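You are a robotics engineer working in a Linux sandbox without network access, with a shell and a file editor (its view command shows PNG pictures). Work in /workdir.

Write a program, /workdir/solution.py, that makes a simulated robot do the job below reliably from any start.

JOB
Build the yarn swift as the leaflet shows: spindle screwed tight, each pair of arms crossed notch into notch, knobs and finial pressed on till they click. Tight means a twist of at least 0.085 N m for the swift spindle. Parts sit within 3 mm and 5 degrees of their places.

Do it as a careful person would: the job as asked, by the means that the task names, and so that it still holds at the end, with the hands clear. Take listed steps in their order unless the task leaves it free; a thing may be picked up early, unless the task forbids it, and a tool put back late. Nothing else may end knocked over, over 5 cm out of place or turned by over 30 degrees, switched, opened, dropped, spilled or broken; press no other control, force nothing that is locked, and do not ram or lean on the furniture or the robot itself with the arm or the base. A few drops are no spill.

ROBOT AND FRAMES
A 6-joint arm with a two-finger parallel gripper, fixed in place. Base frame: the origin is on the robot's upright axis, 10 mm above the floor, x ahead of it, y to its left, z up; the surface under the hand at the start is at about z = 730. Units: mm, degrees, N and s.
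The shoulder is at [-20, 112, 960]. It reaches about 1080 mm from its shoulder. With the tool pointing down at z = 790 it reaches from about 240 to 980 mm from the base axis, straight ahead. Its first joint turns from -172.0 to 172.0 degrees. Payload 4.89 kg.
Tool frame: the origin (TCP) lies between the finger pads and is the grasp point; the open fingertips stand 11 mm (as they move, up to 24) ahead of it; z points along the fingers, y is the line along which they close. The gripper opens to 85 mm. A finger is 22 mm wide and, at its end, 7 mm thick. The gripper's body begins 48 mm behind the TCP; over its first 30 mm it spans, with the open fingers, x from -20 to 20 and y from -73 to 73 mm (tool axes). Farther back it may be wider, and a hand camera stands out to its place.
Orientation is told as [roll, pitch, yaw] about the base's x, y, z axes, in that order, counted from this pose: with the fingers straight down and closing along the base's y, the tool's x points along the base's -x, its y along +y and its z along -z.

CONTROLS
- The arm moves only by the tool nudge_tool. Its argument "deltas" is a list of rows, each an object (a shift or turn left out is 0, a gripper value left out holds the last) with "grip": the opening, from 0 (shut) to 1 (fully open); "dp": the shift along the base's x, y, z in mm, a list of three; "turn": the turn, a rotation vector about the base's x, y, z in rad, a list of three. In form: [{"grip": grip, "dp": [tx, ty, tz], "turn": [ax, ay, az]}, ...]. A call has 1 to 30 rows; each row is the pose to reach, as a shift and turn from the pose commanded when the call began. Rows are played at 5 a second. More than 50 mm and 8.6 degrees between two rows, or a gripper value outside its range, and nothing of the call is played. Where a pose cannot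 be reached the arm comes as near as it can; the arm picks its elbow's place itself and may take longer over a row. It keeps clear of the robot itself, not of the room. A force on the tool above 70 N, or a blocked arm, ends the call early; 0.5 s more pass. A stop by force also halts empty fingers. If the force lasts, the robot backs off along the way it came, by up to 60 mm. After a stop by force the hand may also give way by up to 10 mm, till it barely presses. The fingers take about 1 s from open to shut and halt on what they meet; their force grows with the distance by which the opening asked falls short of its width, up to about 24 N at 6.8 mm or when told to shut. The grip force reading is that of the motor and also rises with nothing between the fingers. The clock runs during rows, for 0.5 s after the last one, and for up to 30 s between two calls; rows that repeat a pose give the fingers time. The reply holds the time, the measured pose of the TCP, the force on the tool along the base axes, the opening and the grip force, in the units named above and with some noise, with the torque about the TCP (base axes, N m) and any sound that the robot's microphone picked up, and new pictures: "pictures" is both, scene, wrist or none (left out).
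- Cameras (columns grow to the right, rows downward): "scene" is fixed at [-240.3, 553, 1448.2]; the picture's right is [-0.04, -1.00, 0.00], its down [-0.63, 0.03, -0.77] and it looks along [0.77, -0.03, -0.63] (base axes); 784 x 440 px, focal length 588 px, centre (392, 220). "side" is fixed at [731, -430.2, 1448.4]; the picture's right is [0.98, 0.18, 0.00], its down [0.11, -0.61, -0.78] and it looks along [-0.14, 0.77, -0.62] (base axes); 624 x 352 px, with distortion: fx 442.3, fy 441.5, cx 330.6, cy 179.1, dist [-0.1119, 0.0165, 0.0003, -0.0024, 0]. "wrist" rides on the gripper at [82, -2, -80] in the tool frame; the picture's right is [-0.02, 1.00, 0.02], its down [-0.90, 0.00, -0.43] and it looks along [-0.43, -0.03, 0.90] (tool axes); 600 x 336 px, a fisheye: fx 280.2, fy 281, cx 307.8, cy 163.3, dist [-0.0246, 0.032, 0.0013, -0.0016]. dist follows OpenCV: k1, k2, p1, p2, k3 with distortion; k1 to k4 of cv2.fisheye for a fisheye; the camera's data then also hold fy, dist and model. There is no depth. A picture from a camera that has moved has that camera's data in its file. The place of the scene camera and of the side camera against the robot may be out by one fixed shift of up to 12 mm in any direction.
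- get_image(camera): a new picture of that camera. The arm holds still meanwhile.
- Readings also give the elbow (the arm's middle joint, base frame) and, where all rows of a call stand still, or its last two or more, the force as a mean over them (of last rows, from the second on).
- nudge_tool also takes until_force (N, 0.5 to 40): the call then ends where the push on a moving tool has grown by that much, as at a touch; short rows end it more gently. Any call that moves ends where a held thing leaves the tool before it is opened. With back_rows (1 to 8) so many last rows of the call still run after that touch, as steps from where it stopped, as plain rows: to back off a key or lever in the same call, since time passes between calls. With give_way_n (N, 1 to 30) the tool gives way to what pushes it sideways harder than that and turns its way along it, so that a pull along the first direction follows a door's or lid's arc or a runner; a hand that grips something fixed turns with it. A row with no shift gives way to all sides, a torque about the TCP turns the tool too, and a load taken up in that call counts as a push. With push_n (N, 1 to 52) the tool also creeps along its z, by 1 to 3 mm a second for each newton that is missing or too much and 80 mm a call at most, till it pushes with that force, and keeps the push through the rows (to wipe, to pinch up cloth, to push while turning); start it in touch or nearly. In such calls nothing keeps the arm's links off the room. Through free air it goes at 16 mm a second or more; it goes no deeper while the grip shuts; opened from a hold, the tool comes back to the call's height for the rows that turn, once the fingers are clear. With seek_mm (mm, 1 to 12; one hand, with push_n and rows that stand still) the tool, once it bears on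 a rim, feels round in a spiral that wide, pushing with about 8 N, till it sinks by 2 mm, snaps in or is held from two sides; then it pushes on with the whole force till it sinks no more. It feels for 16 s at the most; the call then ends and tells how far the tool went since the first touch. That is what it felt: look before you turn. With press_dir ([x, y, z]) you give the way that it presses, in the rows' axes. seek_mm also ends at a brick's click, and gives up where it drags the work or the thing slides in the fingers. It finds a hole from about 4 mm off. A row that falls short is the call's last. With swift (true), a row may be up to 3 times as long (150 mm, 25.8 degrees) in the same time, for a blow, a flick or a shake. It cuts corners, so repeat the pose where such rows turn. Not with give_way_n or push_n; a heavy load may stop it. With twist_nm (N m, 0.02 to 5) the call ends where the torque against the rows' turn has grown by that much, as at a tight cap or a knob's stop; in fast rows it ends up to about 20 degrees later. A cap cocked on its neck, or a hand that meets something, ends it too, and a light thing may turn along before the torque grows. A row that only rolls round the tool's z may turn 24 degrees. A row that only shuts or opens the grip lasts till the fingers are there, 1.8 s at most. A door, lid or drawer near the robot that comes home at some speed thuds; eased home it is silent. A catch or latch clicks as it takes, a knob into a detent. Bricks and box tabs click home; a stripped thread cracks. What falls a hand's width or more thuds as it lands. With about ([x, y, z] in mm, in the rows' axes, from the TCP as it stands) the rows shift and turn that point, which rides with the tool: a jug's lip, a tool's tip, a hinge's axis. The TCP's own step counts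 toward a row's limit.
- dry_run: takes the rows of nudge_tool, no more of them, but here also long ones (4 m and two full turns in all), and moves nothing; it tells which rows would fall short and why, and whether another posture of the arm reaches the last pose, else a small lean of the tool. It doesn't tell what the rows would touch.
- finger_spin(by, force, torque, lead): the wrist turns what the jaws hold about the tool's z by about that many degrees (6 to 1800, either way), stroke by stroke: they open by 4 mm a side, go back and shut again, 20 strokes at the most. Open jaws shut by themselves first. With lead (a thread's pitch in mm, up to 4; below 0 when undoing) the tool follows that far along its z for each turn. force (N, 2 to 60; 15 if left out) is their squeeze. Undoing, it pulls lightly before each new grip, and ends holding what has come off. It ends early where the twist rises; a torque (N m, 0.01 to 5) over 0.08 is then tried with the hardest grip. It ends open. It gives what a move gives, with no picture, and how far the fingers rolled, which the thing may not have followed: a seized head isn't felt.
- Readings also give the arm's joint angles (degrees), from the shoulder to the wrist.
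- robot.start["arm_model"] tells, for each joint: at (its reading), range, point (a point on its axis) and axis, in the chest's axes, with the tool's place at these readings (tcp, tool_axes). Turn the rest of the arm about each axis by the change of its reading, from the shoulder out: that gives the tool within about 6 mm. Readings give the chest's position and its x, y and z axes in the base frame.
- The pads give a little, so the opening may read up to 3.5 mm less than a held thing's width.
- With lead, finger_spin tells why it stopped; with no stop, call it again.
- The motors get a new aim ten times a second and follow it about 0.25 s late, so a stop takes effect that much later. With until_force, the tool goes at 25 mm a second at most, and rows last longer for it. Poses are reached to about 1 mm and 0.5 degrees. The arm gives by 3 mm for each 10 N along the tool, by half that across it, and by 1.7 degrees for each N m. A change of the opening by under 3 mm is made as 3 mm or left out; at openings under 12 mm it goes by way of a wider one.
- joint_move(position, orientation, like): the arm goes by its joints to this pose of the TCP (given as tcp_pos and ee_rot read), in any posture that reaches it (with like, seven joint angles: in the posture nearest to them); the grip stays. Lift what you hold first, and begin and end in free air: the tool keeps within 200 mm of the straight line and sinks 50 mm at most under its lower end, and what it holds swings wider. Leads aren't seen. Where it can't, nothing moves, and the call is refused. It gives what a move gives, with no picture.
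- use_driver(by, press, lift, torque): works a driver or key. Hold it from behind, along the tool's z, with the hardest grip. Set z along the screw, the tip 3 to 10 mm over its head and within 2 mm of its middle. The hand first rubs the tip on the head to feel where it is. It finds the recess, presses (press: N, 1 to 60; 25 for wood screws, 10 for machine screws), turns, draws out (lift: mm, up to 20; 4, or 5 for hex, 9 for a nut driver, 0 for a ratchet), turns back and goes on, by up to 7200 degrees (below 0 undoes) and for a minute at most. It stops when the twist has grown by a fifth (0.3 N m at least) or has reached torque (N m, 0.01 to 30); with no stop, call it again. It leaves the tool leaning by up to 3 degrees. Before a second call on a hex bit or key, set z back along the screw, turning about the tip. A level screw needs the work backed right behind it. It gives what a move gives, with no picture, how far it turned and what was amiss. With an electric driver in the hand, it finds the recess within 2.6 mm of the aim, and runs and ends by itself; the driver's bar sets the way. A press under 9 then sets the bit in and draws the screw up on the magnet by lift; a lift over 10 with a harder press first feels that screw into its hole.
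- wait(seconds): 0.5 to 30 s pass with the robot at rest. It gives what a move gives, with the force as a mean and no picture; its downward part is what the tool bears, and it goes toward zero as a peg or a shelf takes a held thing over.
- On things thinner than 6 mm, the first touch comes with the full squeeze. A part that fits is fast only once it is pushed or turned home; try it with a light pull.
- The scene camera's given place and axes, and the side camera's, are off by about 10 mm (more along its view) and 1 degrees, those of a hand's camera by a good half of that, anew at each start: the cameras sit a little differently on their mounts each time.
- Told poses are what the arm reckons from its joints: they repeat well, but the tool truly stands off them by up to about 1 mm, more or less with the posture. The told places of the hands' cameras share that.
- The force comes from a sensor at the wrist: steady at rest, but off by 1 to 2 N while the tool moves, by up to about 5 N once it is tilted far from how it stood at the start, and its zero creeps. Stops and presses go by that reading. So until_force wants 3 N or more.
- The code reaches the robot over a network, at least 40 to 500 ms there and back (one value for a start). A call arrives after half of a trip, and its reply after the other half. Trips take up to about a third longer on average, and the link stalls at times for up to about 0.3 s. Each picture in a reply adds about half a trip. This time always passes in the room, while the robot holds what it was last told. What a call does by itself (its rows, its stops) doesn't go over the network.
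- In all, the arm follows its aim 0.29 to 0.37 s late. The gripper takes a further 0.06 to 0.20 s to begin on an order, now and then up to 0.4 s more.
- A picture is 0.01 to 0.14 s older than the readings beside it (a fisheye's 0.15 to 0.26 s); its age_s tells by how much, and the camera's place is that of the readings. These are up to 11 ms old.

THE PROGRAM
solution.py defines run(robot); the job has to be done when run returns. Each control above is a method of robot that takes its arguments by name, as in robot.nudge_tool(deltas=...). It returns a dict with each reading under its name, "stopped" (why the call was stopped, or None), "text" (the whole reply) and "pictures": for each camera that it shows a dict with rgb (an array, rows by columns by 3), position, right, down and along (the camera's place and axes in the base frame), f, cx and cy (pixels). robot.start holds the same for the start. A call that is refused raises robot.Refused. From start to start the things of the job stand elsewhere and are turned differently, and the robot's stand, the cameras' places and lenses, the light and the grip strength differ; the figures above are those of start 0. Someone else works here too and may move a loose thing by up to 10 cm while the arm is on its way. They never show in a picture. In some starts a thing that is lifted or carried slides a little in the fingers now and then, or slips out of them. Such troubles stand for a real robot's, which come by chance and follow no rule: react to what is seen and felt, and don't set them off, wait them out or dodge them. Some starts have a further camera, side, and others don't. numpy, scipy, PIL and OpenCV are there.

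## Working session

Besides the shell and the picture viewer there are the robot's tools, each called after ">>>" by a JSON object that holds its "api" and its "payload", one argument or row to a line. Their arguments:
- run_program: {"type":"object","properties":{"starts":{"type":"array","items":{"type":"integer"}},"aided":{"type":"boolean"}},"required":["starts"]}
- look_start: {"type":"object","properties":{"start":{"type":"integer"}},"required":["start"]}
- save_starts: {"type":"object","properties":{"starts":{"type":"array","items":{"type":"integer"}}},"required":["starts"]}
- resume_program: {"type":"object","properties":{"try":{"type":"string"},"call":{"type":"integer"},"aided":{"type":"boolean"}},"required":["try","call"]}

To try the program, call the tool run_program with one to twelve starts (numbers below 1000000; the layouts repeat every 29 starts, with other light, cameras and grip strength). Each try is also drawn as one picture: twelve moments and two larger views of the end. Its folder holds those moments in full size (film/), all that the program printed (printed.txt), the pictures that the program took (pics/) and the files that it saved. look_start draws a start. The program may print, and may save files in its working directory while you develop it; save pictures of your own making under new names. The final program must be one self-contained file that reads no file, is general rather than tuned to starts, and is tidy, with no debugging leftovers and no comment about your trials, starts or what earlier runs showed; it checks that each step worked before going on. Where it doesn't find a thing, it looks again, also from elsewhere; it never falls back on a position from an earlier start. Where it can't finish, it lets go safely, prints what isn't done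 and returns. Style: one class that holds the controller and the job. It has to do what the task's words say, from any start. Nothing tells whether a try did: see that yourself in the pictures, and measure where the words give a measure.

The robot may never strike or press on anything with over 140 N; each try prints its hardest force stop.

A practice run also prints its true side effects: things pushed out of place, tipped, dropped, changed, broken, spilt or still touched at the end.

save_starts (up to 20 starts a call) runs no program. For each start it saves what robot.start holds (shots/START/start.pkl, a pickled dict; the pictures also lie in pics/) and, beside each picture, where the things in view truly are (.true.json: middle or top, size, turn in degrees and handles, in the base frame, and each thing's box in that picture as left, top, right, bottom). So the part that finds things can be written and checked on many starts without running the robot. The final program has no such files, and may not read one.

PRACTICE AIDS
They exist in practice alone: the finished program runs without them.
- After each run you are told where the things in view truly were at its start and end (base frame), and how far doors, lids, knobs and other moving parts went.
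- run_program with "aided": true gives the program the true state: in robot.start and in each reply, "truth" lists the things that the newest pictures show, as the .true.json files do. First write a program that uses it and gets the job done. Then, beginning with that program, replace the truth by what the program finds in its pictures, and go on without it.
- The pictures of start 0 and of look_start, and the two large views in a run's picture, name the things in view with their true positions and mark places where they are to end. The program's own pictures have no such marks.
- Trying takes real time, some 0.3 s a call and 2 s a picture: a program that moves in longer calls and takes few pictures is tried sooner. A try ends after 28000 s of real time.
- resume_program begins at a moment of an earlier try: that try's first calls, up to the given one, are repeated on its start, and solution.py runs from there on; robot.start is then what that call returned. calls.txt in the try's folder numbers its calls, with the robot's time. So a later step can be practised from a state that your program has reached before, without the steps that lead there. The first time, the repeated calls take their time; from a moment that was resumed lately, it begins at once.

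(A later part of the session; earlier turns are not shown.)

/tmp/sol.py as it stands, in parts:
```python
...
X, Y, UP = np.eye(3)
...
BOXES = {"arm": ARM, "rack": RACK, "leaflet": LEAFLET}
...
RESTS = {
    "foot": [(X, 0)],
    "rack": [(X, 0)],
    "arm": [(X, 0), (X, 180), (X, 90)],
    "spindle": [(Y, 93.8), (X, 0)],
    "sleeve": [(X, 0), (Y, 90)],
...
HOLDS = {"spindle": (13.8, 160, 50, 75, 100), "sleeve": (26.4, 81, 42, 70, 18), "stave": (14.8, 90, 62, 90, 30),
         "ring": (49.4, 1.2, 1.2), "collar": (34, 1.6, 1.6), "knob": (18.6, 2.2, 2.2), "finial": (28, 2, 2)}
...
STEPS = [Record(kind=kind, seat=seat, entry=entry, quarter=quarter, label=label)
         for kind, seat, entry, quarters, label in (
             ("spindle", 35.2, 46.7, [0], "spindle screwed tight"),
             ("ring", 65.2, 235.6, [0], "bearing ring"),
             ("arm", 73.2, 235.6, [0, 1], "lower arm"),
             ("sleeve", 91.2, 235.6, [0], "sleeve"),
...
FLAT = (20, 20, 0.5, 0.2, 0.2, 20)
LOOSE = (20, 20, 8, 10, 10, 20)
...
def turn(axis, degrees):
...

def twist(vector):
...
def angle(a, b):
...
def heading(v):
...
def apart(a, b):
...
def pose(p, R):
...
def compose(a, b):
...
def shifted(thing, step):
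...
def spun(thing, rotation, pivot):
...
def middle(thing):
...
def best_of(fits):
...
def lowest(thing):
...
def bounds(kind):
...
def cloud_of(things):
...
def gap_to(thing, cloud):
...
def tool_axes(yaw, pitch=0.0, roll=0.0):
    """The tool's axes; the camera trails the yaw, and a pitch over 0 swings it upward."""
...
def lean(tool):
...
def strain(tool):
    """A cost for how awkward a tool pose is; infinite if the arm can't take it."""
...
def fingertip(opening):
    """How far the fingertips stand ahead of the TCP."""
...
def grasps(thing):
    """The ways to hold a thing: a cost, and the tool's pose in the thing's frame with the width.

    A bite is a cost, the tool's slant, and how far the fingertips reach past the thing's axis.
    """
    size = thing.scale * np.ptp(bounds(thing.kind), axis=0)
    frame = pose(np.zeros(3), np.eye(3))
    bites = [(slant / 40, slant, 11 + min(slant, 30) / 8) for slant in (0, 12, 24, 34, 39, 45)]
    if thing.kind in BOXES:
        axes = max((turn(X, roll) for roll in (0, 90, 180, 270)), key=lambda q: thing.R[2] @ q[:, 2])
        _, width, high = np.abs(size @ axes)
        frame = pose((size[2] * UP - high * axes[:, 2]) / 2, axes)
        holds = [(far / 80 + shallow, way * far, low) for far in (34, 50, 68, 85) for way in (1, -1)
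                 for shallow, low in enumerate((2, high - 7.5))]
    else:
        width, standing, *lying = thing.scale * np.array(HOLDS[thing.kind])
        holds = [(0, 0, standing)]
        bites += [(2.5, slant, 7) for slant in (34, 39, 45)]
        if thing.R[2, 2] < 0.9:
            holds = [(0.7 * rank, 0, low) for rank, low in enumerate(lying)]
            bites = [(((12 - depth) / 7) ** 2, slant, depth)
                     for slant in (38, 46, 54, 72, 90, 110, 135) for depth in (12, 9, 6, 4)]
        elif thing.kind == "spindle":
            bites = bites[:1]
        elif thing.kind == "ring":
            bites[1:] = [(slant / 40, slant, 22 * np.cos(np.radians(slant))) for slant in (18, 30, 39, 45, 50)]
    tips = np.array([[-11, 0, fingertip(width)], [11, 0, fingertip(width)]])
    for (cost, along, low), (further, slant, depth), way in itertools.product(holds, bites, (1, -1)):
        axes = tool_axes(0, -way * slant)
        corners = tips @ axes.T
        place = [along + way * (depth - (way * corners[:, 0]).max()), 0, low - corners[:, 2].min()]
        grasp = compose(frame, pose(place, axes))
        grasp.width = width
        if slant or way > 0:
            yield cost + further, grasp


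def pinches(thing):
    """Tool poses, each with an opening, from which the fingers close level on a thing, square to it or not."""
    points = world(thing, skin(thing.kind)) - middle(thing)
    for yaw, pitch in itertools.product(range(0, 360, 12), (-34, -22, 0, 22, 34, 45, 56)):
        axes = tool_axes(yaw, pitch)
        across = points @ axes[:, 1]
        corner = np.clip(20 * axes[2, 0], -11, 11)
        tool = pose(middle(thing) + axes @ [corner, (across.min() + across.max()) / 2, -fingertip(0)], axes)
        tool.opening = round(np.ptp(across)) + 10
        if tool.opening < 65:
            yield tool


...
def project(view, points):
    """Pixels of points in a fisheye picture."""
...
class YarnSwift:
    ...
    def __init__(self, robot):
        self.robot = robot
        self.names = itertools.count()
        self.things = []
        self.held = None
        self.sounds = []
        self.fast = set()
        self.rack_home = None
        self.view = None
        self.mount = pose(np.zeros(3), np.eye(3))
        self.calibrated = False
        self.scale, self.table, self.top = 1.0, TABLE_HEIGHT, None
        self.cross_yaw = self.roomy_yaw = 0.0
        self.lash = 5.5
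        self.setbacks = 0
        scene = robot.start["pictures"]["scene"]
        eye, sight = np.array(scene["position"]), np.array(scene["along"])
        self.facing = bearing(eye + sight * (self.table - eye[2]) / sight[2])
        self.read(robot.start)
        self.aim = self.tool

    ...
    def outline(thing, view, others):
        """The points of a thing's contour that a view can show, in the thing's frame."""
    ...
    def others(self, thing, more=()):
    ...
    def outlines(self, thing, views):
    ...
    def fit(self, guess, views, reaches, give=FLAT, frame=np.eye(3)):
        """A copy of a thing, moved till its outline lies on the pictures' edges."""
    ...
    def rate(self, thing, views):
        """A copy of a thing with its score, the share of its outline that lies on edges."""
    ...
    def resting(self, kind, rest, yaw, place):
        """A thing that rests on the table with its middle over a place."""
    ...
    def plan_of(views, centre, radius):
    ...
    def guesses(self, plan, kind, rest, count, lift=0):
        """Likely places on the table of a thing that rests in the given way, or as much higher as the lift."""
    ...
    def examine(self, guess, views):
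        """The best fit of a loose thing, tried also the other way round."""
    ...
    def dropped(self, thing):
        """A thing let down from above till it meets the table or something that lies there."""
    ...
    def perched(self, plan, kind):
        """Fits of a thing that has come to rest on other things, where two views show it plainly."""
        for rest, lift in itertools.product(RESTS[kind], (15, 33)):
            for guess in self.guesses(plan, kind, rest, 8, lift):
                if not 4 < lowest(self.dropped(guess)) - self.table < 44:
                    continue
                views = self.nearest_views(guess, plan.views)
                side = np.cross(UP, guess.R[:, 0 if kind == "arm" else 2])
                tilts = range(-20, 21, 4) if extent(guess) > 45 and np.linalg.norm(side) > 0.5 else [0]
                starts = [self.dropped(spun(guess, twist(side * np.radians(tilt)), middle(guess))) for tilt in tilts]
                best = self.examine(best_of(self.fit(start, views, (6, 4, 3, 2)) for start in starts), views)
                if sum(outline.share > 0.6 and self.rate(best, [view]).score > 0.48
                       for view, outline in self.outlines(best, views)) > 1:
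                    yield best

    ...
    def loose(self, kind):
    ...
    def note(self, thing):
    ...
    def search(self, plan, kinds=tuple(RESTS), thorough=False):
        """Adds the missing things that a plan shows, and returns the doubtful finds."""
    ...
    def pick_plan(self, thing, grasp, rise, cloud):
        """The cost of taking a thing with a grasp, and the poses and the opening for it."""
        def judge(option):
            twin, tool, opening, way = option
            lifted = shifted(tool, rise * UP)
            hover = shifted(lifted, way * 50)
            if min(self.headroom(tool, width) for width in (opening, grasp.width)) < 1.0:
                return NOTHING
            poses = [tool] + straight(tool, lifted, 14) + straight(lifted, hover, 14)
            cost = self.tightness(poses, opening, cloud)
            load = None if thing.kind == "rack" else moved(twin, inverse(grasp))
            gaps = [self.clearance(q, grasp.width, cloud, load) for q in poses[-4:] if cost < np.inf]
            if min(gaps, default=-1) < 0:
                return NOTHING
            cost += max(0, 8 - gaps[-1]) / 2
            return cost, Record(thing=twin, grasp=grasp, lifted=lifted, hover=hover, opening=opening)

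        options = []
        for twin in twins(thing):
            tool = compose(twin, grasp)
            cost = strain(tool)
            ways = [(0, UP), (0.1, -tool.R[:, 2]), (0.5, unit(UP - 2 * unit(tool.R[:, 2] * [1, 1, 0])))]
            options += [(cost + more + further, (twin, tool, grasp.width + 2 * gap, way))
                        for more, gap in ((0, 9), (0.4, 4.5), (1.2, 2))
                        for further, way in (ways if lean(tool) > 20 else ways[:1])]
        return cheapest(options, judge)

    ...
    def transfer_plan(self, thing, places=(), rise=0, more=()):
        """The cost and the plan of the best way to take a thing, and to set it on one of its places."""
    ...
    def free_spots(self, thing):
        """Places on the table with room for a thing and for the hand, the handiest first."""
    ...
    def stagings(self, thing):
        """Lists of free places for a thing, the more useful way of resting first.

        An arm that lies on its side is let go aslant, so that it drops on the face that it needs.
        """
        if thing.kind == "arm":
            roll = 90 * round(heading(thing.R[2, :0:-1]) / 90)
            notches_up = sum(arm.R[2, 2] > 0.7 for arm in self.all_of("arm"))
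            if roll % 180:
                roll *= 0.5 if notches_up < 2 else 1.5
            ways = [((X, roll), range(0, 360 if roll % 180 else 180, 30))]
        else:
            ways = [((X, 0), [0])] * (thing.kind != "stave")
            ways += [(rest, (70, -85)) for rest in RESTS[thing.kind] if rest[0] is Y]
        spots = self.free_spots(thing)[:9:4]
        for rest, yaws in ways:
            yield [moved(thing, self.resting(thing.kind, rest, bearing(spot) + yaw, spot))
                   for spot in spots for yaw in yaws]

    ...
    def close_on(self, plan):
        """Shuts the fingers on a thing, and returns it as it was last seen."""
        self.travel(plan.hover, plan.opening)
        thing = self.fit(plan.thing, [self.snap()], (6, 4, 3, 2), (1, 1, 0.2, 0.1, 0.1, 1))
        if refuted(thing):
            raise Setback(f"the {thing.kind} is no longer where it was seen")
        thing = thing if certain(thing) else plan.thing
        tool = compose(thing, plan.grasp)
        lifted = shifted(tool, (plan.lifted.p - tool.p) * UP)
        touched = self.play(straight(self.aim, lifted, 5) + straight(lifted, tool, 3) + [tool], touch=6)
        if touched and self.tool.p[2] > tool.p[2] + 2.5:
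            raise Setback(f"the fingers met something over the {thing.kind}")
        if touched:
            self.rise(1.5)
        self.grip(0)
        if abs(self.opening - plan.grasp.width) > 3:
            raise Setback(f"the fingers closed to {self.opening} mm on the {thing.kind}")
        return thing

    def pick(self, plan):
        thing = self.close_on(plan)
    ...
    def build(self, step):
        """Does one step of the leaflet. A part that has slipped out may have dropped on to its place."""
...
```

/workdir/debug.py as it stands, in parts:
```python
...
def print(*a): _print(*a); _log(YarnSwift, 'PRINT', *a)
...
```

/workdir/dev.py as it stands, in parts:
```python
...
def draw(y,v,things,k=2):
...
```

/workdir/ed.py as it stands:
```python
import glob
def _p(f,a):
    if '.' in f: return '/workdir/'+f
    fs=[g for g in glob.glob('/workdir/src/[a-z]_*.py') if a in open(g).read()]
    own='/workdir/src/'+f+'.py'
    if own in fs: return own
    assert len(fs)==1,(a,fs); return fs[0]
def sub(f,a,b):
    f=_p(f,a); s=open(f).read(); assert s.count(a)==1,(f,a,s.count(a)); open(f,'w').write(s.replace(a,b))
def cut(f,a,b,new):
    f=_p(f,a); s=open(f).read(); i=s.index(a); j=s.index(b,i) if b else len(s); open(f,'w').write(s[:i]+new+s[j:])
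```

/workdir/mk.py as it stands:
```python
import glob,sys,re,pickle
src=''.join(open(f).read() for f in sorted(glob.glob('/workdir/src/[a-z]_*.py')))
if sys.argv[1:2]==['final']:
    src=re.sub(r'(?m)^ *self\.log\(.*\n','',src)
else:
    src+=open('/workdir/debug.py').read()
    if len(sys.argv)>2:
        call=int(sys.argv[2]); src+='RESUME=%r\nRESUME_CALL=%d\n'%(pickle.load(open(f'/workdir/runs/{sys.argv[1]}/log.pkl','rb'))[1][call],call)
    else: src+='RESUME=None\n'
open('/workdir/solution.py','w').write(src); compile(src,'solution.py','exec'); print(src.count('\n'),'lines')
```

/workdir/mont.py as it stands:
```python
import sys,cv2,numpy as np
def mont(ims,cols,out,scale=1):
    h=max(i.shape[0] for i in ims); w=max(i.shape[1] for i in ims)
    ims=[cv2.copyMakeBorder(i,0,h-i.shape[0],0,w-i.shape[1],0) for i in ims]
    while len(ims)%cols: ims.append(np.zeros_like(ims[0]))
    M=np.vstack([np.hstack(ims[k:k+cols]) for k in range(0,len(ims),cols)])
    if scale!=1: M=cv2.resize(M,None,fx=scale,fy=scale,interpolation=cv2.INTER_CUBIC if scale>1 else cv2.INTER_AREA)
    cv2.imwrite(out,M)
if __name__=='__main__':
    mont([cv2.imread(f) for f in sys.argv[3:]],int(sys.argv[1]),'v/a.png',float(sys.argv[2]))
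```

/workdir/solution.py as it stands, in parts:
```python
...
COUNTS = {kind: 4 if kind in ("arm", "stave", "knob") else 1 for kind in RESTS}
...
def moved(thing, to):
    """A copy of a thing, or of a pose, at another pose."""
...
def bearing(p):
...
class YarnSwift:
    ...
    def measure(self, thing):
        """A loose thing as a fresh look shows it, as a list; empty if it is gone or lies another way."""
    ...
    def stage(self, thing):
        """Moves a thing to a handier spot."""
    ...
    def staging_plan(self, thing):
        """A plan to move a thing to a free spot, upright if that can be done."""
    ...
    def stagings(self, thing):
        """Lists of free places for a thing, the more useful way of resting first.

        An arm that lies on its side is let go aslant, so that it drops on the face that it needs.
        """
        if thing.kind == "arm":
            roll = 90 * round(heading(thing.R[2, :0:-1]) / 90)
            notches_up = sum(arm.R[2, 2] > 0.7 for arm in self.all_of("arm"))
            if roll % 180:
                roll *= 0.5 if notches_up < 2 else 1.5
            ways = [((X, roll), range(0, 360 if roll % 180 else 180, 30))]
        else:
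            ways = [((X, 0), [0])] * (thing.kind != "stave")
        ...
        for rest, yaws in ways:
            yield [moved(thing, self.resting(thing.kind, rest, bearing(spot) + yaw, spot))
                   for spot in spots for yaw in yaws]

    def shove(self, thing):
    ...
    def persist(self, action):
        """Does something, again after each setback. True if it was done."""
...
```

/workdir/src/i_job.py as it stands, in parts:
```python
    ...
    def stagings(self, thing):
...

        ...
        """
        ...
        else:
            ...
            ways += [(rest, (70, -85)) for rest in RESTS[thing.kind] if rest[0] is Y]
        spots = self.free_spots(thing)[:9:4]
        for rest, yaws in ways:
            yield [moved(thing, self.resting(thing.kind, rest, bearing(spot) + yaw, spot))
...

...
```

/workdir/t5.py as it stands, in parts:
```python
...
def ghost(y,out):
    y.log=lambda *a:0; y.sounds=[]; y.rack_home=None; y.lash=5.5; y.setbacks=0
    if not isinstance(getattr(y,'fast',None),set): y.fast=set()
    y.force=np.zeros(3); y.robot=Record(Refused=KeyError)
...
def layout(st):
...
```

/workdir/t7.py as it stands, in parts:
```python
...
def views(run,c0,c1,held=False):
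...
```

View /tmp/a.png

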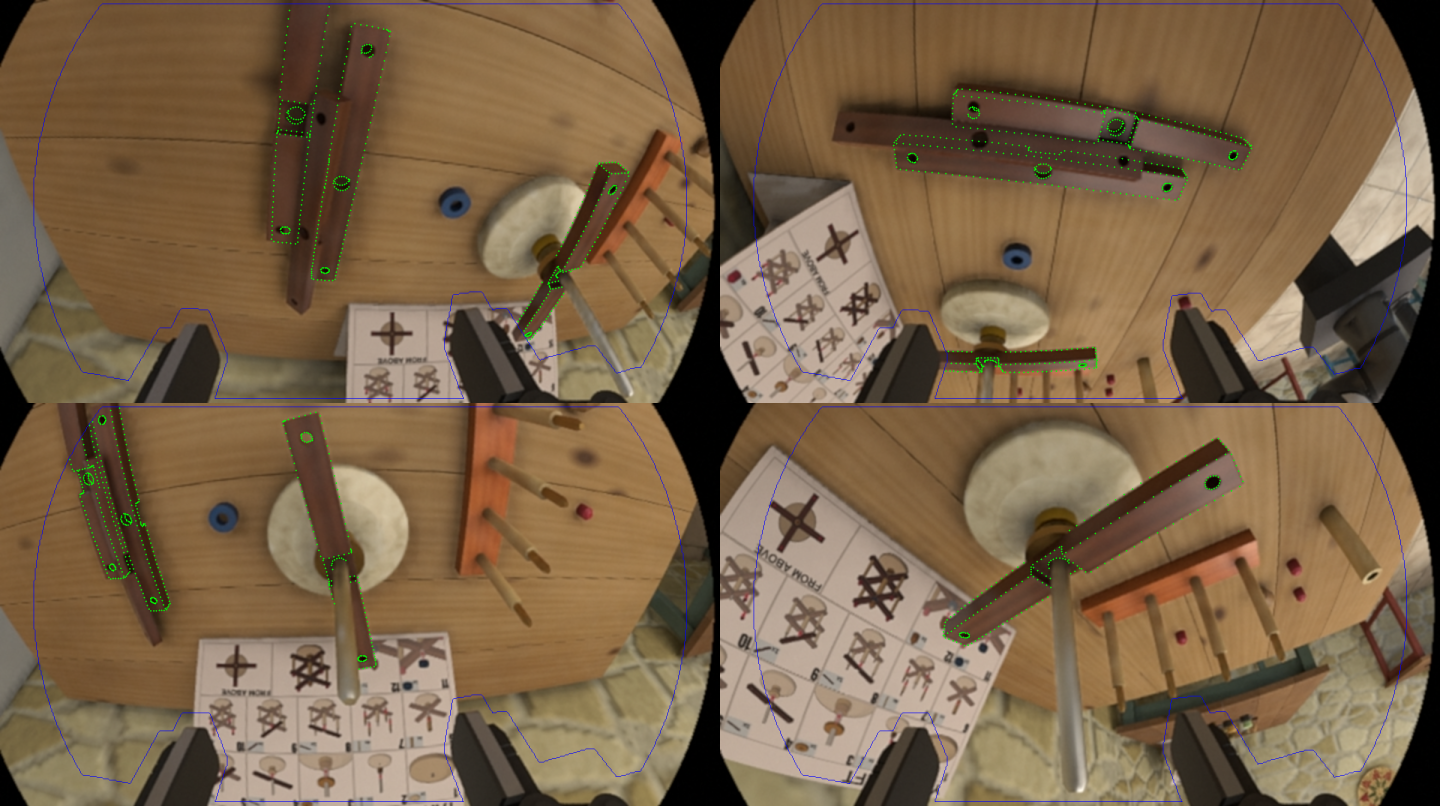

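```bash
cd /workdir; export OMP_NUM_THREADS=1 OPENBLAS_NUM_THREADS=1; cat > t28.py <<'E'
from t7 import *
V=views('038_start123',205,211); y=V[-1].y
print([ (t.kind,middle(t),heading(t.R[:,0])) for t in y.loose('arm')])
plan=y.plan_of(V,np.array([729,386,0.]),350)
for rest,lift in itertools.product(RESTS['arm'],(15,33)):
    print(rest[1],lift,[(int(middle(g)[0]),int(middle(g)[1]),int(heading(g.R[:,0])),int(lowest(y.dropped(g))-y.table)) for g in y.guesses(plan,'arm',rest,8,lift)])
t0=time.time(); F=[]
for roll in range(0,360,20):
  for dx in (-8,0,8):
    for dy in (-10,0,10):
      g=y.dropped(y.resting('arm',(X,roll),35,np.array([790+dx,415+dy,0.])))
      F.append(y.fit(g,V,(8,6,5,4,3,2,2),LOOSE))
F.sort(key=merit,reverse=True)
for f in F[:6]: print(round(f.score,2),f.shown,middle(f),round(heading(f.R[:,0])),'tilt',round(angle(f.R[:,0],UP)-90),'roll',round(heading(f.R[2,:0:-1])),round(lowest(f)-y.table,1),[(round(o.share,2),round(y.rate(f,[v]).score,2)) for v,o in y.outlines(f,V)])
pickle.dump(F[0],open('/tmp/arm123.pkl','wb'))
print(time.time()-t0)
E
python3 t28.py | sed 's/np.float64//g'
```

```text
[('arm', array([733.67, 322.18, 753.49]), (47.02319770451492)), ('arm', array([737.54, 401.93, 753.05]), (47.22108600368851))]
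0 15 [(801, 420, 45, 19), (737, 314, 45, 19), (749, 326, 45, 19), (739, 394, 45, 18), (763, 380, 45, 19), (781, 398, 45, 19), (779, 354, 43, 19), (747, 364, 45, 19)]
0 33 [(739, 392, 45, 18), (799, 406, 45, 19), (813, 420, 45, 19), (779, 348, 40, 19), (763, 334, 40, 19), (763, 370, 43, 19), (733, 312, 40, 19), (717, 414, 48, 18)]
180 15 [(803, 422, 45, 19), (739, 314, 45, 19), (749, 324, 45, 19), (763, 380, 45, 19), (713, 328, 45, 19), (739, 394, 45, 18), (781, 398, 45, 19), (829, 406, 45, 19)]
180 33 [(807, 414, 45, 19), (779, 346, 40, 19), (739, 392, 45, 18), (765, 334, 40, 19), (711, 408, 48, 18), (733, 312, 40, 19), (721, 418, 48, 18), (793, 360, 40, 19)]
90 15 [(785, 438, 45, 18), (743, 394, 45, 18), (759, 380, 45, 19), (759, 410, 45, 18), (739, 358, 45, 19), (797, 418, 45, 19), (773, 316, 45, 0), (777, 398, 45, 19)]
90 33 [(741, 368, 48, 19), (755, 382, 48, 19), (789, 424, 45, 18), (741, 300, 45, 19), (813, 378, 48, 19), (855, 424, 48, 19), (737, 398, 48, 18), (773, 332, 45, 19)]
0.17 626 [788.57 424.91 776.41] 36 tilt 0 roll 84 15.7 [((0.94), (0.19)), ((0.91), (0.16)), ((0.96), (0.15))]
0.16 594 [798.79 427.2  776.75] 36 tilt 1 roll -121 12.2 [((1.0), (0.12)), ((0.93), (0.19)), ((1.0), (0.17))]
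0.16 594 [799.93 425.14 772.07] 35 tilt -1 roll -178 16.7 [((0.9), (0.11)), ((0.98), (0.18)), ((0.96), (0.16))]
0.15 558 [780.21 425.22 778.09] 35 tilt 0 roll 101 16.6 [((0.88), (0.11)), ((1.0), (0.15)), ((0.92), (0.18))]
0.15 588 [790.8  425.43 778.35] 35 tilt 0 roll -121 16.5 [((1.0), (0.17)), ((0.89), (0.11)), ((1.0), (0.16))]
0.15 640 [781.55 415.22 778.72] 35 tilt -1 roll 83 17.1 [((0.99), (0.14)), ((0.94), (0.12)), ((1.0), (0.18))]
5.739893198013306
```

```bash
cd /workdir; export OMP_NUM_THREADS=1 OPENBLAS_NUM_THREADS=1; sed -i 's/(X,roll),35,np.array(\[790+dx,415+dy/(X,roll),45,np.array([803+dx,420+dy/; /^for rest,lift/,+1d' t28.py; cat >> t28.py <<'E'
ims=[]
for v in V:
    c=project(v,middle(F[0])).astype(int); im=draw(y,v,F[:1],3); im=cv2.copyMakeBorder(im,450,450,450,450,0)
    ims.append(np.uint8(np.clip(im[3*c[1]+100:3*c[1]+800,3*c[0]+220:3*c[0]+680]*1.6,0,255)))
cv2.imwrite('/tmp/a.png',np.hstack(ims))
E
python3 t28.py | sed 's/np.float64//g'
```

```text
[('arm', array([733.67, 322.18, 753.49]), (47.02319770451492)), ('arm', array([737.54, 401.93, 753.05]), (47.22108600368851))]
0.73 624 [797.12 428.33 766.73] 46 tilt 1 roll -140 4.1 [((1.0), (0.79)), ((1.0), (0.7)), ((1.0), (0.65))]
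0.72 625 [797.02 428.26 766.91] 46 tilt 1 roll -140 4.5 [((1.0), (0.79)), ((1.0), (0.69)), ((1.0), (0.65))]
0.72 627 [797.08 428.38 766.71] 46 tilt 1 roll -140 4.1 [((1.0), (0.79)), ((1.0), (0.69)), ((1.0), (0.65))]
0.71 643 [797.06 428.54 766.49] 46 tilt 1 roll -139 4.1 [((1.0), (0.78)), ((1.0), (0.67)), ((1.0), (0.64))]
0.68 625 [797.16 428.04 767.19] 46 tilt 1 roll -142 4.6 [((1.0), (0.75)), ((1.0), (0.64)), ((1.0), (0.62))]
0.68 625 [797.19 428.33 767.22] 46 tilt 0 roll -140 5.4 [((1.0), (0.75)), ((1.0), (0.61)), ((1.0), (0.63))]
5.647587299346924
```

View /tmp/a.png

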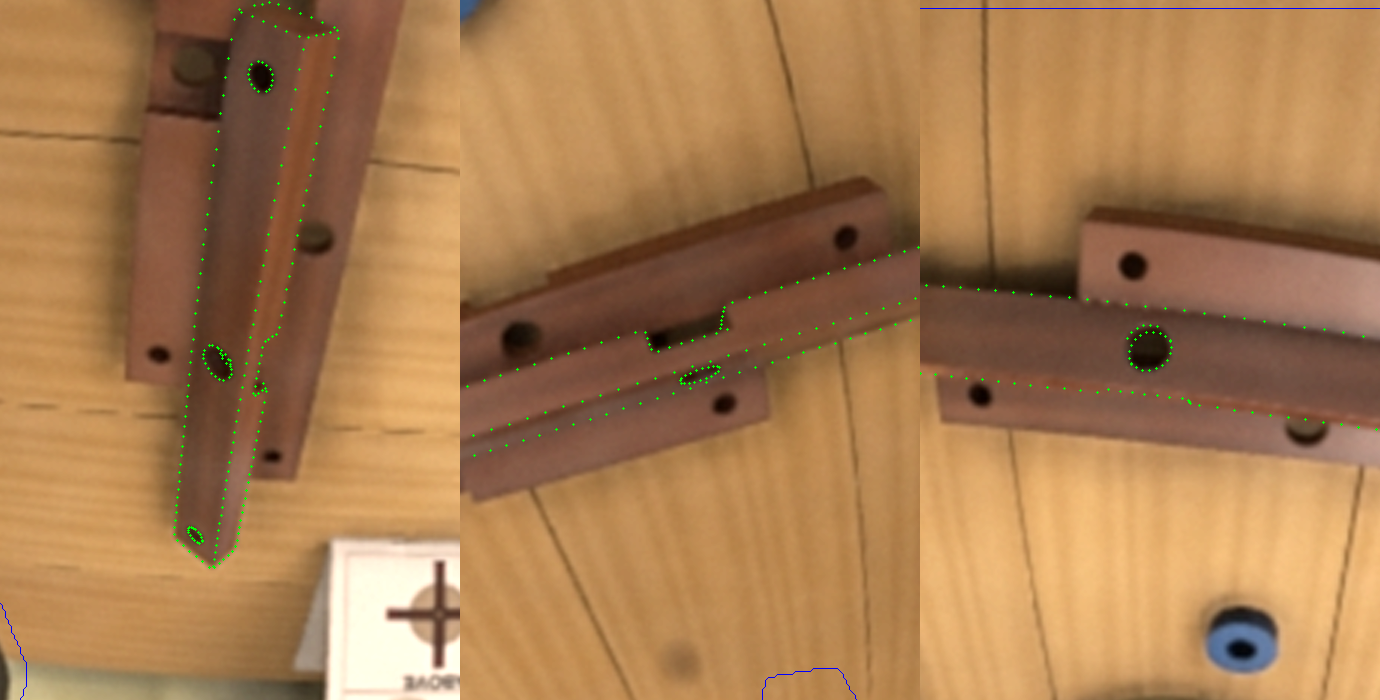

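```bash
cd /workdir; export OMP_NUM_THREADS=1 OPENBLAS_NUM_THREADS=1; python3 - <<'E'
from ed import *
cut('f_find','''                starts = [self.dropped(spun(guess, twist(side''','''                if sum(outline.share''','''                starts = [(twist(side * np.radians(tilt)), FLAT) for tilt in tilts]
                starts += [(turn(guess.R[:, 0], roll), LOOSE) for roll in (-45, -25, 25, 45) if kind == "arm"]
                fits = [self.fit(self.dropped(spun(guess, rotation, middle(guess))), views, (8, 6, 4, 3, 2), give)
                        for rotation, give in starts]
                best = self.examine(best_of(fits), views)
''')
cut('c_kin','''    size = thing.scale * np.ptp(bounds(thing.kind), axis=0)
    frame =''','def pinches','''    size = thing.scale * np.ptp(bounds(thing.kind), axis=0)
    bites = [(slant / 40, slant, 11 + min(slant, 30) / 8) for slant in (0, 12, 24, 34, 39, 45)]
    if thing.kind in BOXES:
        holds, faces = [], [turn(X, roll) for roll in (0, 90, 180, 270)]
        for face in [q for q in faces if thing.R[2] @ q[:, 2] > 0.55] or faces[::2]:
            _, width, high = np.abs(size @ face)
            frame = pose((size[2] * UP - high * face[:, 2]) / 2, face)
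            holds += [(far / 80 + shallow, frame, width, way * far, low) for far in (34, 50, 68, 85)
                      for way in (1, -1) for shallow, low in enumerate((2, high - 7.5))]
    else:
        frame = pose(np.zeros(3), np.eye(3))
        width, standing, *lying = thing.scale * np.array(HOLDS[thing.kind])
        holds = [(0, frame, width, 0, standing)]
        bites += [(2.5, slant, 7) for slant in (34, 39, 45)]
        if thing.R[2, 2] < 0.9:
            holds = [(0.7 * rank, frame, width, 0, low) for rank, low in enumerate(lying)]
            bites = [(((12 - depth) / 7) ** 2, slant, depth)
                     for slant in (38, 46, 54, 72, 90, 110, 135) for depth in (12, 9, 6, 4)]
        elif thing.kind == "spindle":
            bites = bites[:1]
        elif thing.kind == "ring":
            bites[1:] = [(slant / 40, slant, 22 * np.cos(np.radians(slant))) for slant in (18, 30, 39, 45, 50)]
    for (cost, frame, width, along, low), (further, slant, depth), way in itertools.product(holds, bites, (1, -1)):
        axes = tool_axes(0, -way * slant)
        corners = np.array([[-11, 0, fingertip(width)], [11, 0, fingertip(width)]]) @ axes.T
        place = [along + way * (depth - (way * corners[:, 0]).max()), 0, low - corners[:, 2].min()]
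        grasp = compose(frame, pose(place, axes))
        grasp.width = width
        if slant or way > 0:
            yield cost + further, grasp


''')
cut('i_job','''        An arm that lies on its side''','''        else:
            ways = [((X, 0), [0])]''','''        An arm that lies on its side is let go aslant, so that it drops on the face that it needs.
        One that lies on the wrong face is stood on end, to be taken from its other side.
        """
        if thing.kind == "arm":
            roll = 90 * round(heading(thing.R[2, :0:-1]) / 90)
            faces = [round(arm.R[2, 2] * 0.7) for arm in self.others(thing) if arm.kind == "arm"]
            ways = [((X, roll), range(0, 180, 30))]
            if abs(thing.R[2, 0]) > 0.9:
                ways = [((X, 0 if faces.count(1) < 2 else 180), range(0, 180, 30))]
            elif roll % 180:
                ways = [((X, roll * (0.5 if faces.count(1) < 2 else 1.5)), range(0, 360, 30))]
            elif faces.count(np.sign(thing.R[2, 2])) > 1:
                ways.insert(0, ((Y, 90), range(0, 360, 30)))
''')
sub('d_motion','''        self.sounds = []
        self.fast''','''        self.sounds = []
        self.misses = []
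        self.fast''')
sub('g_plan','''            cost = strain(tool)
            ways = [(0, UP)''','''            cost = strain(tool) + sum(apart(tool.p, miss.p) < 40 and abs(tool.R[:, 1] @ miss.R[:, 1]) > 0.85
                                      for miss in self.misses)
            ways = [(0, UP)''')
sub('i_job','''        lifted = shifted(tool, (plan.lifted.p - tool.p) * UP)
        touched =''','''        lifted = shifted(tool, (plan.lifted.p - tool.p) * UP)
        self.misses.append(tool)
        touched =''')
sub('i_job','''on the {thing.kind}")
        return thing
''','''on the {thing.kind}")
        self.misses = []
        return thing
''')
sub('i_job','''"""Shuts the fingers on a thing, and returns it as it was last seen."""''','''"""Shuts the fingers on a thing, and returns it as it was last seen. Grasps that miss are kept in mind."""''')
sub('dev.py','y.setbacks=0\n','y.setbacks=0; y.misses=[]\n')
E
cat > t28.py <<'E'
from t5 import *
V=views('038_start123',205,211); y=V[-1].y
plan=y.plan_of(V,np.array([729,386,0.]),350); t0=time.time()
y.search(plan,thorough=True); print(time.time()-t0)
for t in y.loose('arm'):
    c,p=y.transfer_plan(t); print(middle(t),round(t.score,2),round(heading(t.R[2,:0:-1])),c,p and (p.grasp.p,round(lean(p.hover))))
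out=[]; ghost(y,out); y.aim=y.tool
for s in STEPS[3:11]: y.build(s)
print(out)
for r in ['038_start123','038_start117','038_start121','034_start92']:
  for face in (1,-1):
    y=layout(r); out=[]; ghost(y,out); y.cross_yaw=y.roomy_yaw
    t=[a for a in y.loose('arm') if a.R[2,2]*face>.7][0]; y.note(spun(t,turn(t.R[:,0],180),middle(t)))
    try:
        for s in STEPS[:11]: y.build(s)
    except Setback as e: out.append(str(e))
    print(r,*[o for o in out if o[:2] not in ('st','sp','ri')])
E
time python3 t28.py | sed 's/np.float64//g'
```

```text
26.144878149032593
[733.67 322.18 753.49] 0.74 0 1.9750571611644647 (array([-50.  ,   0.  ,  25.34]), 0)
[737.54 401.93 753.05] 0.76 180 inf None
[796.97 428.3  767.01] 0.71 -140 3.2061304332552307 (array([ 44.46,  -0.  , -18.29]), 45)
['ar:41/11', 'ar:0/0g4', 'sl:11/12', 'st:11/12', 'st:0/0', 'st:0/0', 'st:0/0', 'ar:0/0', 'ar:0/0']
038_start123 kn:0/0 fi:19/20 ar:0/0g5 ar:0/0g4 sl:11/12 ar:34/56 ar:56/34 ar:0/0
038_start123 kn:0/0 fi:19/20 ar:0/0g5 ar:0/0g4 sl:11/12 ar:0/0 ar:34/55 ar:55/34
038_start117 ar:0/0 ar:0/0 sl:0/0 ar:33/55 SHOVE ar:51/39 ar:0/0
038_start117 ar:0/0 ar:0/0 sl:0/0 ar:0/0 ar:34/55 ar:55/34
038_start121 ar:0/0 ar:0/0 sl:0/0 ar:34/55 ar:45/45 ar:0/0
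038_start121 ar:0/0 ar:0/0 sl:0/0 ar:0/0 ar:34/55 ar:55/34
034_start92 ar:0/0 ar:0/0 sl:0/0 ar:34/55 ar:45/45 ar:0/0
034_start92 ar:0/0 ar:0/0 sl:0/0 ar:0/0 ar:34/55 ar:55/34
real	5m0.862s
user	4m57.497s
sys	0m0.328s
```

```bash
cd /workdir; export OMP_NUM_THREADS=1 OPENBLAS_NUM_THREADS=1; python3 - <<'E'
from ed import *
sub('i_job','''            yield [moved(thing, self.resting(thing.kind, rest, bearing(spot) + yaw, spot))
                   for spot in spots for yaw in yaws]
''','''            places = [moved(thing, self.resting(thing.kind, rest, bearing(spot) + yaw, spot))
                      for spot in spots for yaw in yaws]
            if thing.kind == "arm" and rest[0] is Y:
                yield from ([place] for place in places if self.staging_plan(place)[1])
            else:
                yield places
''')
sub('i_job','ways.insert(0, ((Y, 90), range(0, 360, 30)))','ways.insert(0, ((Y, 90), (60, -120, 120, -60)))')
E
python3 mk.py; cat >> solution.py <<'E'
def ONLY_EXPLORE(y):
    t = [a for a in y.loose('arm') if a.R[2, 2] > .7][0]; rest = {a.name for a in y.loose('arm')} - {t.name}
    ph = shifted(t, [5000, 0, 0]); ph.name = -77; y.things.append(ph); COUNTS['arm'] = 5; rest.add(-77)
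    def mine(): return next(a for a in y.loose('arm') if a.name not in rest)
    for k in range(4):
        def go():
            y.measure(mine()); a = mine(); y.log('ARM', k, a.R[2], middle(a), a.score, 'cpu', round(time.process_time()))
            y.stage(a)
        y.persist(go)
        if k == 1: y.things = y.others(ph); COUNTS['arm'] = 4
    y.measure(mine()); y.log('ARM', mine().R[2])
E
```

```text
2346 lines
```

>>> {"api": "run_program", "payload": {
  "starts": [117,122,123,126],
  "aided": true
}}

```text
start 117: the program ran to its end; ended at 391 s after 115 calls; force stops 0; side effects: none; picture: runs/039_start117/film.png
truly, at the start (base frame, mm): 
truly, at the end (base frame, mm):

start 122: the program ran to its end; ended at 391 s after 122 calls; force stops 0; side effects: none; picture: runs/039_start122/film.png
truly, at the start (base frame, mm): 
truly, at the end (base frame, mm):

start 123: the program ran to its end; ended at 206 s after 65 calls; force stops 0; side effects: ys arm0 is still touched; picture: runs/039_start123/film.png
truly, at the start (base frame, mm): 
truly, at the end (base frame, mm): 
Setback: the arm can't be set down as it is held.
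Traceback (most recent call last):
  File "solution.py", line 2341, in run
    if callable(ONLY_EXPLORE): ONLY_EXPLORE(y)
                               ~~~~~~~~~~~~^^^
  File "solution.py", line 2355, in ONLY_EXPLORE
    y.persist(go)
    ~~~~~~~~~^^^^
  File "solution.py", line 2227, in persist
    action()
    ~~~~~~^^
  File "solution.py", line 2353, in go
    y.measure(mine()); a = mine(); y.log('ARM', k, a.R[2], middle(a), a.score, 'cpu', round(time.process_time()))
              ~~~~^^
  File "solution.py", line 2350, in mine
    def mine(): return next(a for a in y.loose('arm') if a.name not in rest)
                       ~~~~^^^^^^^^^^^^^^^^^^^^^^^^^^^^^^^^^^^^^^^^^^^^^^^^^
StopIteration

start 126: the program ran to its end; ended at 428 s after 137 calls; force stops 0; side effects: none; picture: runs/039_start126/film.png
truly, at the start (base frame, mm): 
truly, at the end (base frame, mm):
```

```bash
cd /workdir; cp /tmp/final_a.py solution.py; for r in runs/039*; do echo $r; tail -n +3 $r/log.txt | grep -v -E "inhand|faint|closer|scale" | cut -c1-130; done
```

```text
runs/039_start117
[55] ARM 0 [ 0. -0.  1.] [808.56 290.73 751.43] 0.85 cpu 75
[55] pick arm(808,290,751.4)0.85 lean 34 grasp [26.41  0.   27.75] gap 9.0
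[64] descend [0.23 0.15 0.46] [-1.6  0.3 -0.9]
[71] ARM 1 [-1.  0. -0.] [ 735.5  -116.5   872.63] 0.81 cpu 78
[71] pick arm(735,-116,872.6)0.81 lean 45 grasp [43.75 -0.   -9.85] gap 9.0
[80] descend [-0.14 -0.37 -0.12] [ 0.7 -0.6  0.1]
[86] ARM 2 [-0.  0. -1.] [ 700.24 -110.98  751.47] 0.87 cpu 80
[86] pick arm(700,-110,751.5)0.87 lean 45 grasp [43.75 -0.   -9.85] gap 9.0
[94] descend [ 0.21 -0.33  0.77] [ 2.4 -1.  -0.2]
[100] ARM 3 [ 1. -0. -0.] [ 735.73 -116.72  872.66] 0.83 cpu 83
[100] pick arm(735,-116,872.7)0.83 lean 56 grasp [26.41  0.   27.75] gap 9.0
[109] descend [ 0.3  -0.07  0.09] [ 0.9  0.3 -0.2]
[115] ARM [-0. -0.  1.]
runs/039_start122
[57] ARM 0 [-0. -0.  1.] [932.69 168.15 747.24] 0.74 cpu 72
[57] pick arm(932,168,747.2)0.74 lean 34 grasp [26.45  0.   27.69] gap 9.0
[64]   SLID
[66]   SLID
[69] descend [ 0.71  0.04 -0.67] [ 2.  -0.3  1.6]
[76] ARM 1 [-1.  0. -0.] [569.54  31.55 872.58] 0.71 cpu 77
[76] pick arm(569,31,872.6)0.71 lean 51 grasp [-42.63  -0.    -9.99] gap 9.0
[85] descend [ 0.15 -0.38  0.85] [-1.6  1.8 -0.5]
[91] ARM 2 [-0. -0. -1.] [674.2   38.66 747.22] 0.81 cpu 80
[91] pick arm(674,38,747.2)0.81 lean 39 grasp [-42.63  -0.    -9.99] gap 9.0
[100] descend [0.67 0.2  0.94] [-0.8  0.7 -0.3]
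[107] ARM 3 [-1. -0. -0.] [569.55  32.6  872.39] 0.82 cpu 82
[107] pick arm(569,32,872.4)0.82 lean 56 grasp [26.45  0.   27.69] gap 9.0
[116] descend [ 0.2  -0.24 -0.16] [-0.5  2.2  0.3]
[122] ARM [-0. -0.  1.]
runs/039_start123
[54] ARM 0 [ 0. -0.  1.] [650.35 397.01 753.38] 0.81 cpu 81
[54] pick arm(650,397,753.4)0.81 lean 34 grasp [26.58  0.   27.5 ] gap 9.0
[62]   SLID
[64]   SLID
[64] PRINT Setback: the arm can't be set down as it is held.
[65] PRINT Traceback (most recent call last):
  File "solution.py", line 2341, in run
    if callable(ONLY_EXPLORE): ONLY_EXPLORE(y)
                               ~~~~~~~~~~~~^^^
  File "solution.py", line 2355, in ONLY_EXPLORE
    y.persist(go)
    ~~~~~~~~~^^^^
  File "solution.py", line 2227, in persist
    action()
    ~~~~~~^^
  File "solution.py", line 2353, in go
    y.measure(mine()); a = mine(); y.log('ARM', k, a.R[2], middle(a), a.score, 'cpu', round(time.process_time()))
              ~~~~^^
  File "solution.py", line 2350, in mine
    def mine(): return next(a for a in y.loose('arm') if a.name not in rest)
                       ~~~~^^^^^^^^^^^^^^^^^^^^^^^^^^^^^^^^^^^^^^^^^^^^^^^^^
StopIteration

runs/039_start126
[55] ARM 0 [ 0. -0.  1.] [785.96 169.76 744.09] 0.78 cpu 70
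[55] pick arm(785,169,744.1)0.78 lean 34 grasp [26.5   0.   27.62] gap 9.0
[63] descend [ 0.06 -0.53  0.28] [-1.5 -0.7  0.7]
[70] ARM 1 [-1.  0.  0.] [604.62   1.31 874.99] 0.73 cpu 73
[70] pick arm(604,1,875.0)0.73 lean 51 grasp [42.58 -0.   -9.21] gap 9.0
[80] descend [-0.06  0.17 17.18] [-1.1 -0.3  0.2]
[93] UPDATE gone ['arm(604,1,743.8)0.73'] new ['arm(605,3,754.6)0.81']
[93] ARM 2 [-0.07  0.05 -1.  ] [605.27   3.81 754.62] 0.81 cpu 92
[93] pick arm(605,3,754.6)0.81 lean 41 grasp [43.63 -0.   -8.42] gap 9.0
[102]   SLID
[105] descend [-0.48  0.18  1.98] [0.7 1.1 2. ]
[111] ARM 3 [ 1. -0. -0.] [604.67   1.33 874.94] 0.7 cpu 96
[111] pick arm(604,1,874.9)0.70 lean 56 grasp [26.5   0.   27.62] gap 9.0
[120]   SLID
[122]   SLID
[124]   SLID
[125] descend [ 0.7  -0.26 17.05] [ 0.9  1.2 -0.3]
[137] UPDATE gone ['arm(604,1,743.8)0.70'] new ['arm(604,1,754.7)0.78']
[137] ARM [-0.07 -0.05  1.  ]
```

```bash
cd /workdir; export OMP_NUM_THREADS=1 OPENBLAS_NUM_THREADS=1; python3 - <<'E'
from ed import *
sub('i_job','''        spots = self.free_spots(thing)[:9:4]
''','''        spots, cloud = self.free_spots(thing)[:9:4], cloud_of(self.others(thing))
''')
sub('i_job','''                      for spot in spots for yaw in yaws]
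            if thing.kind''','''                      for spot in spots for yaw in yaws]
            places = [place for place in places if gap_to(place, cloud) > 15] or places
            if thing.kind''')
E
python3 mk.py
```

```text
2347 lines
```

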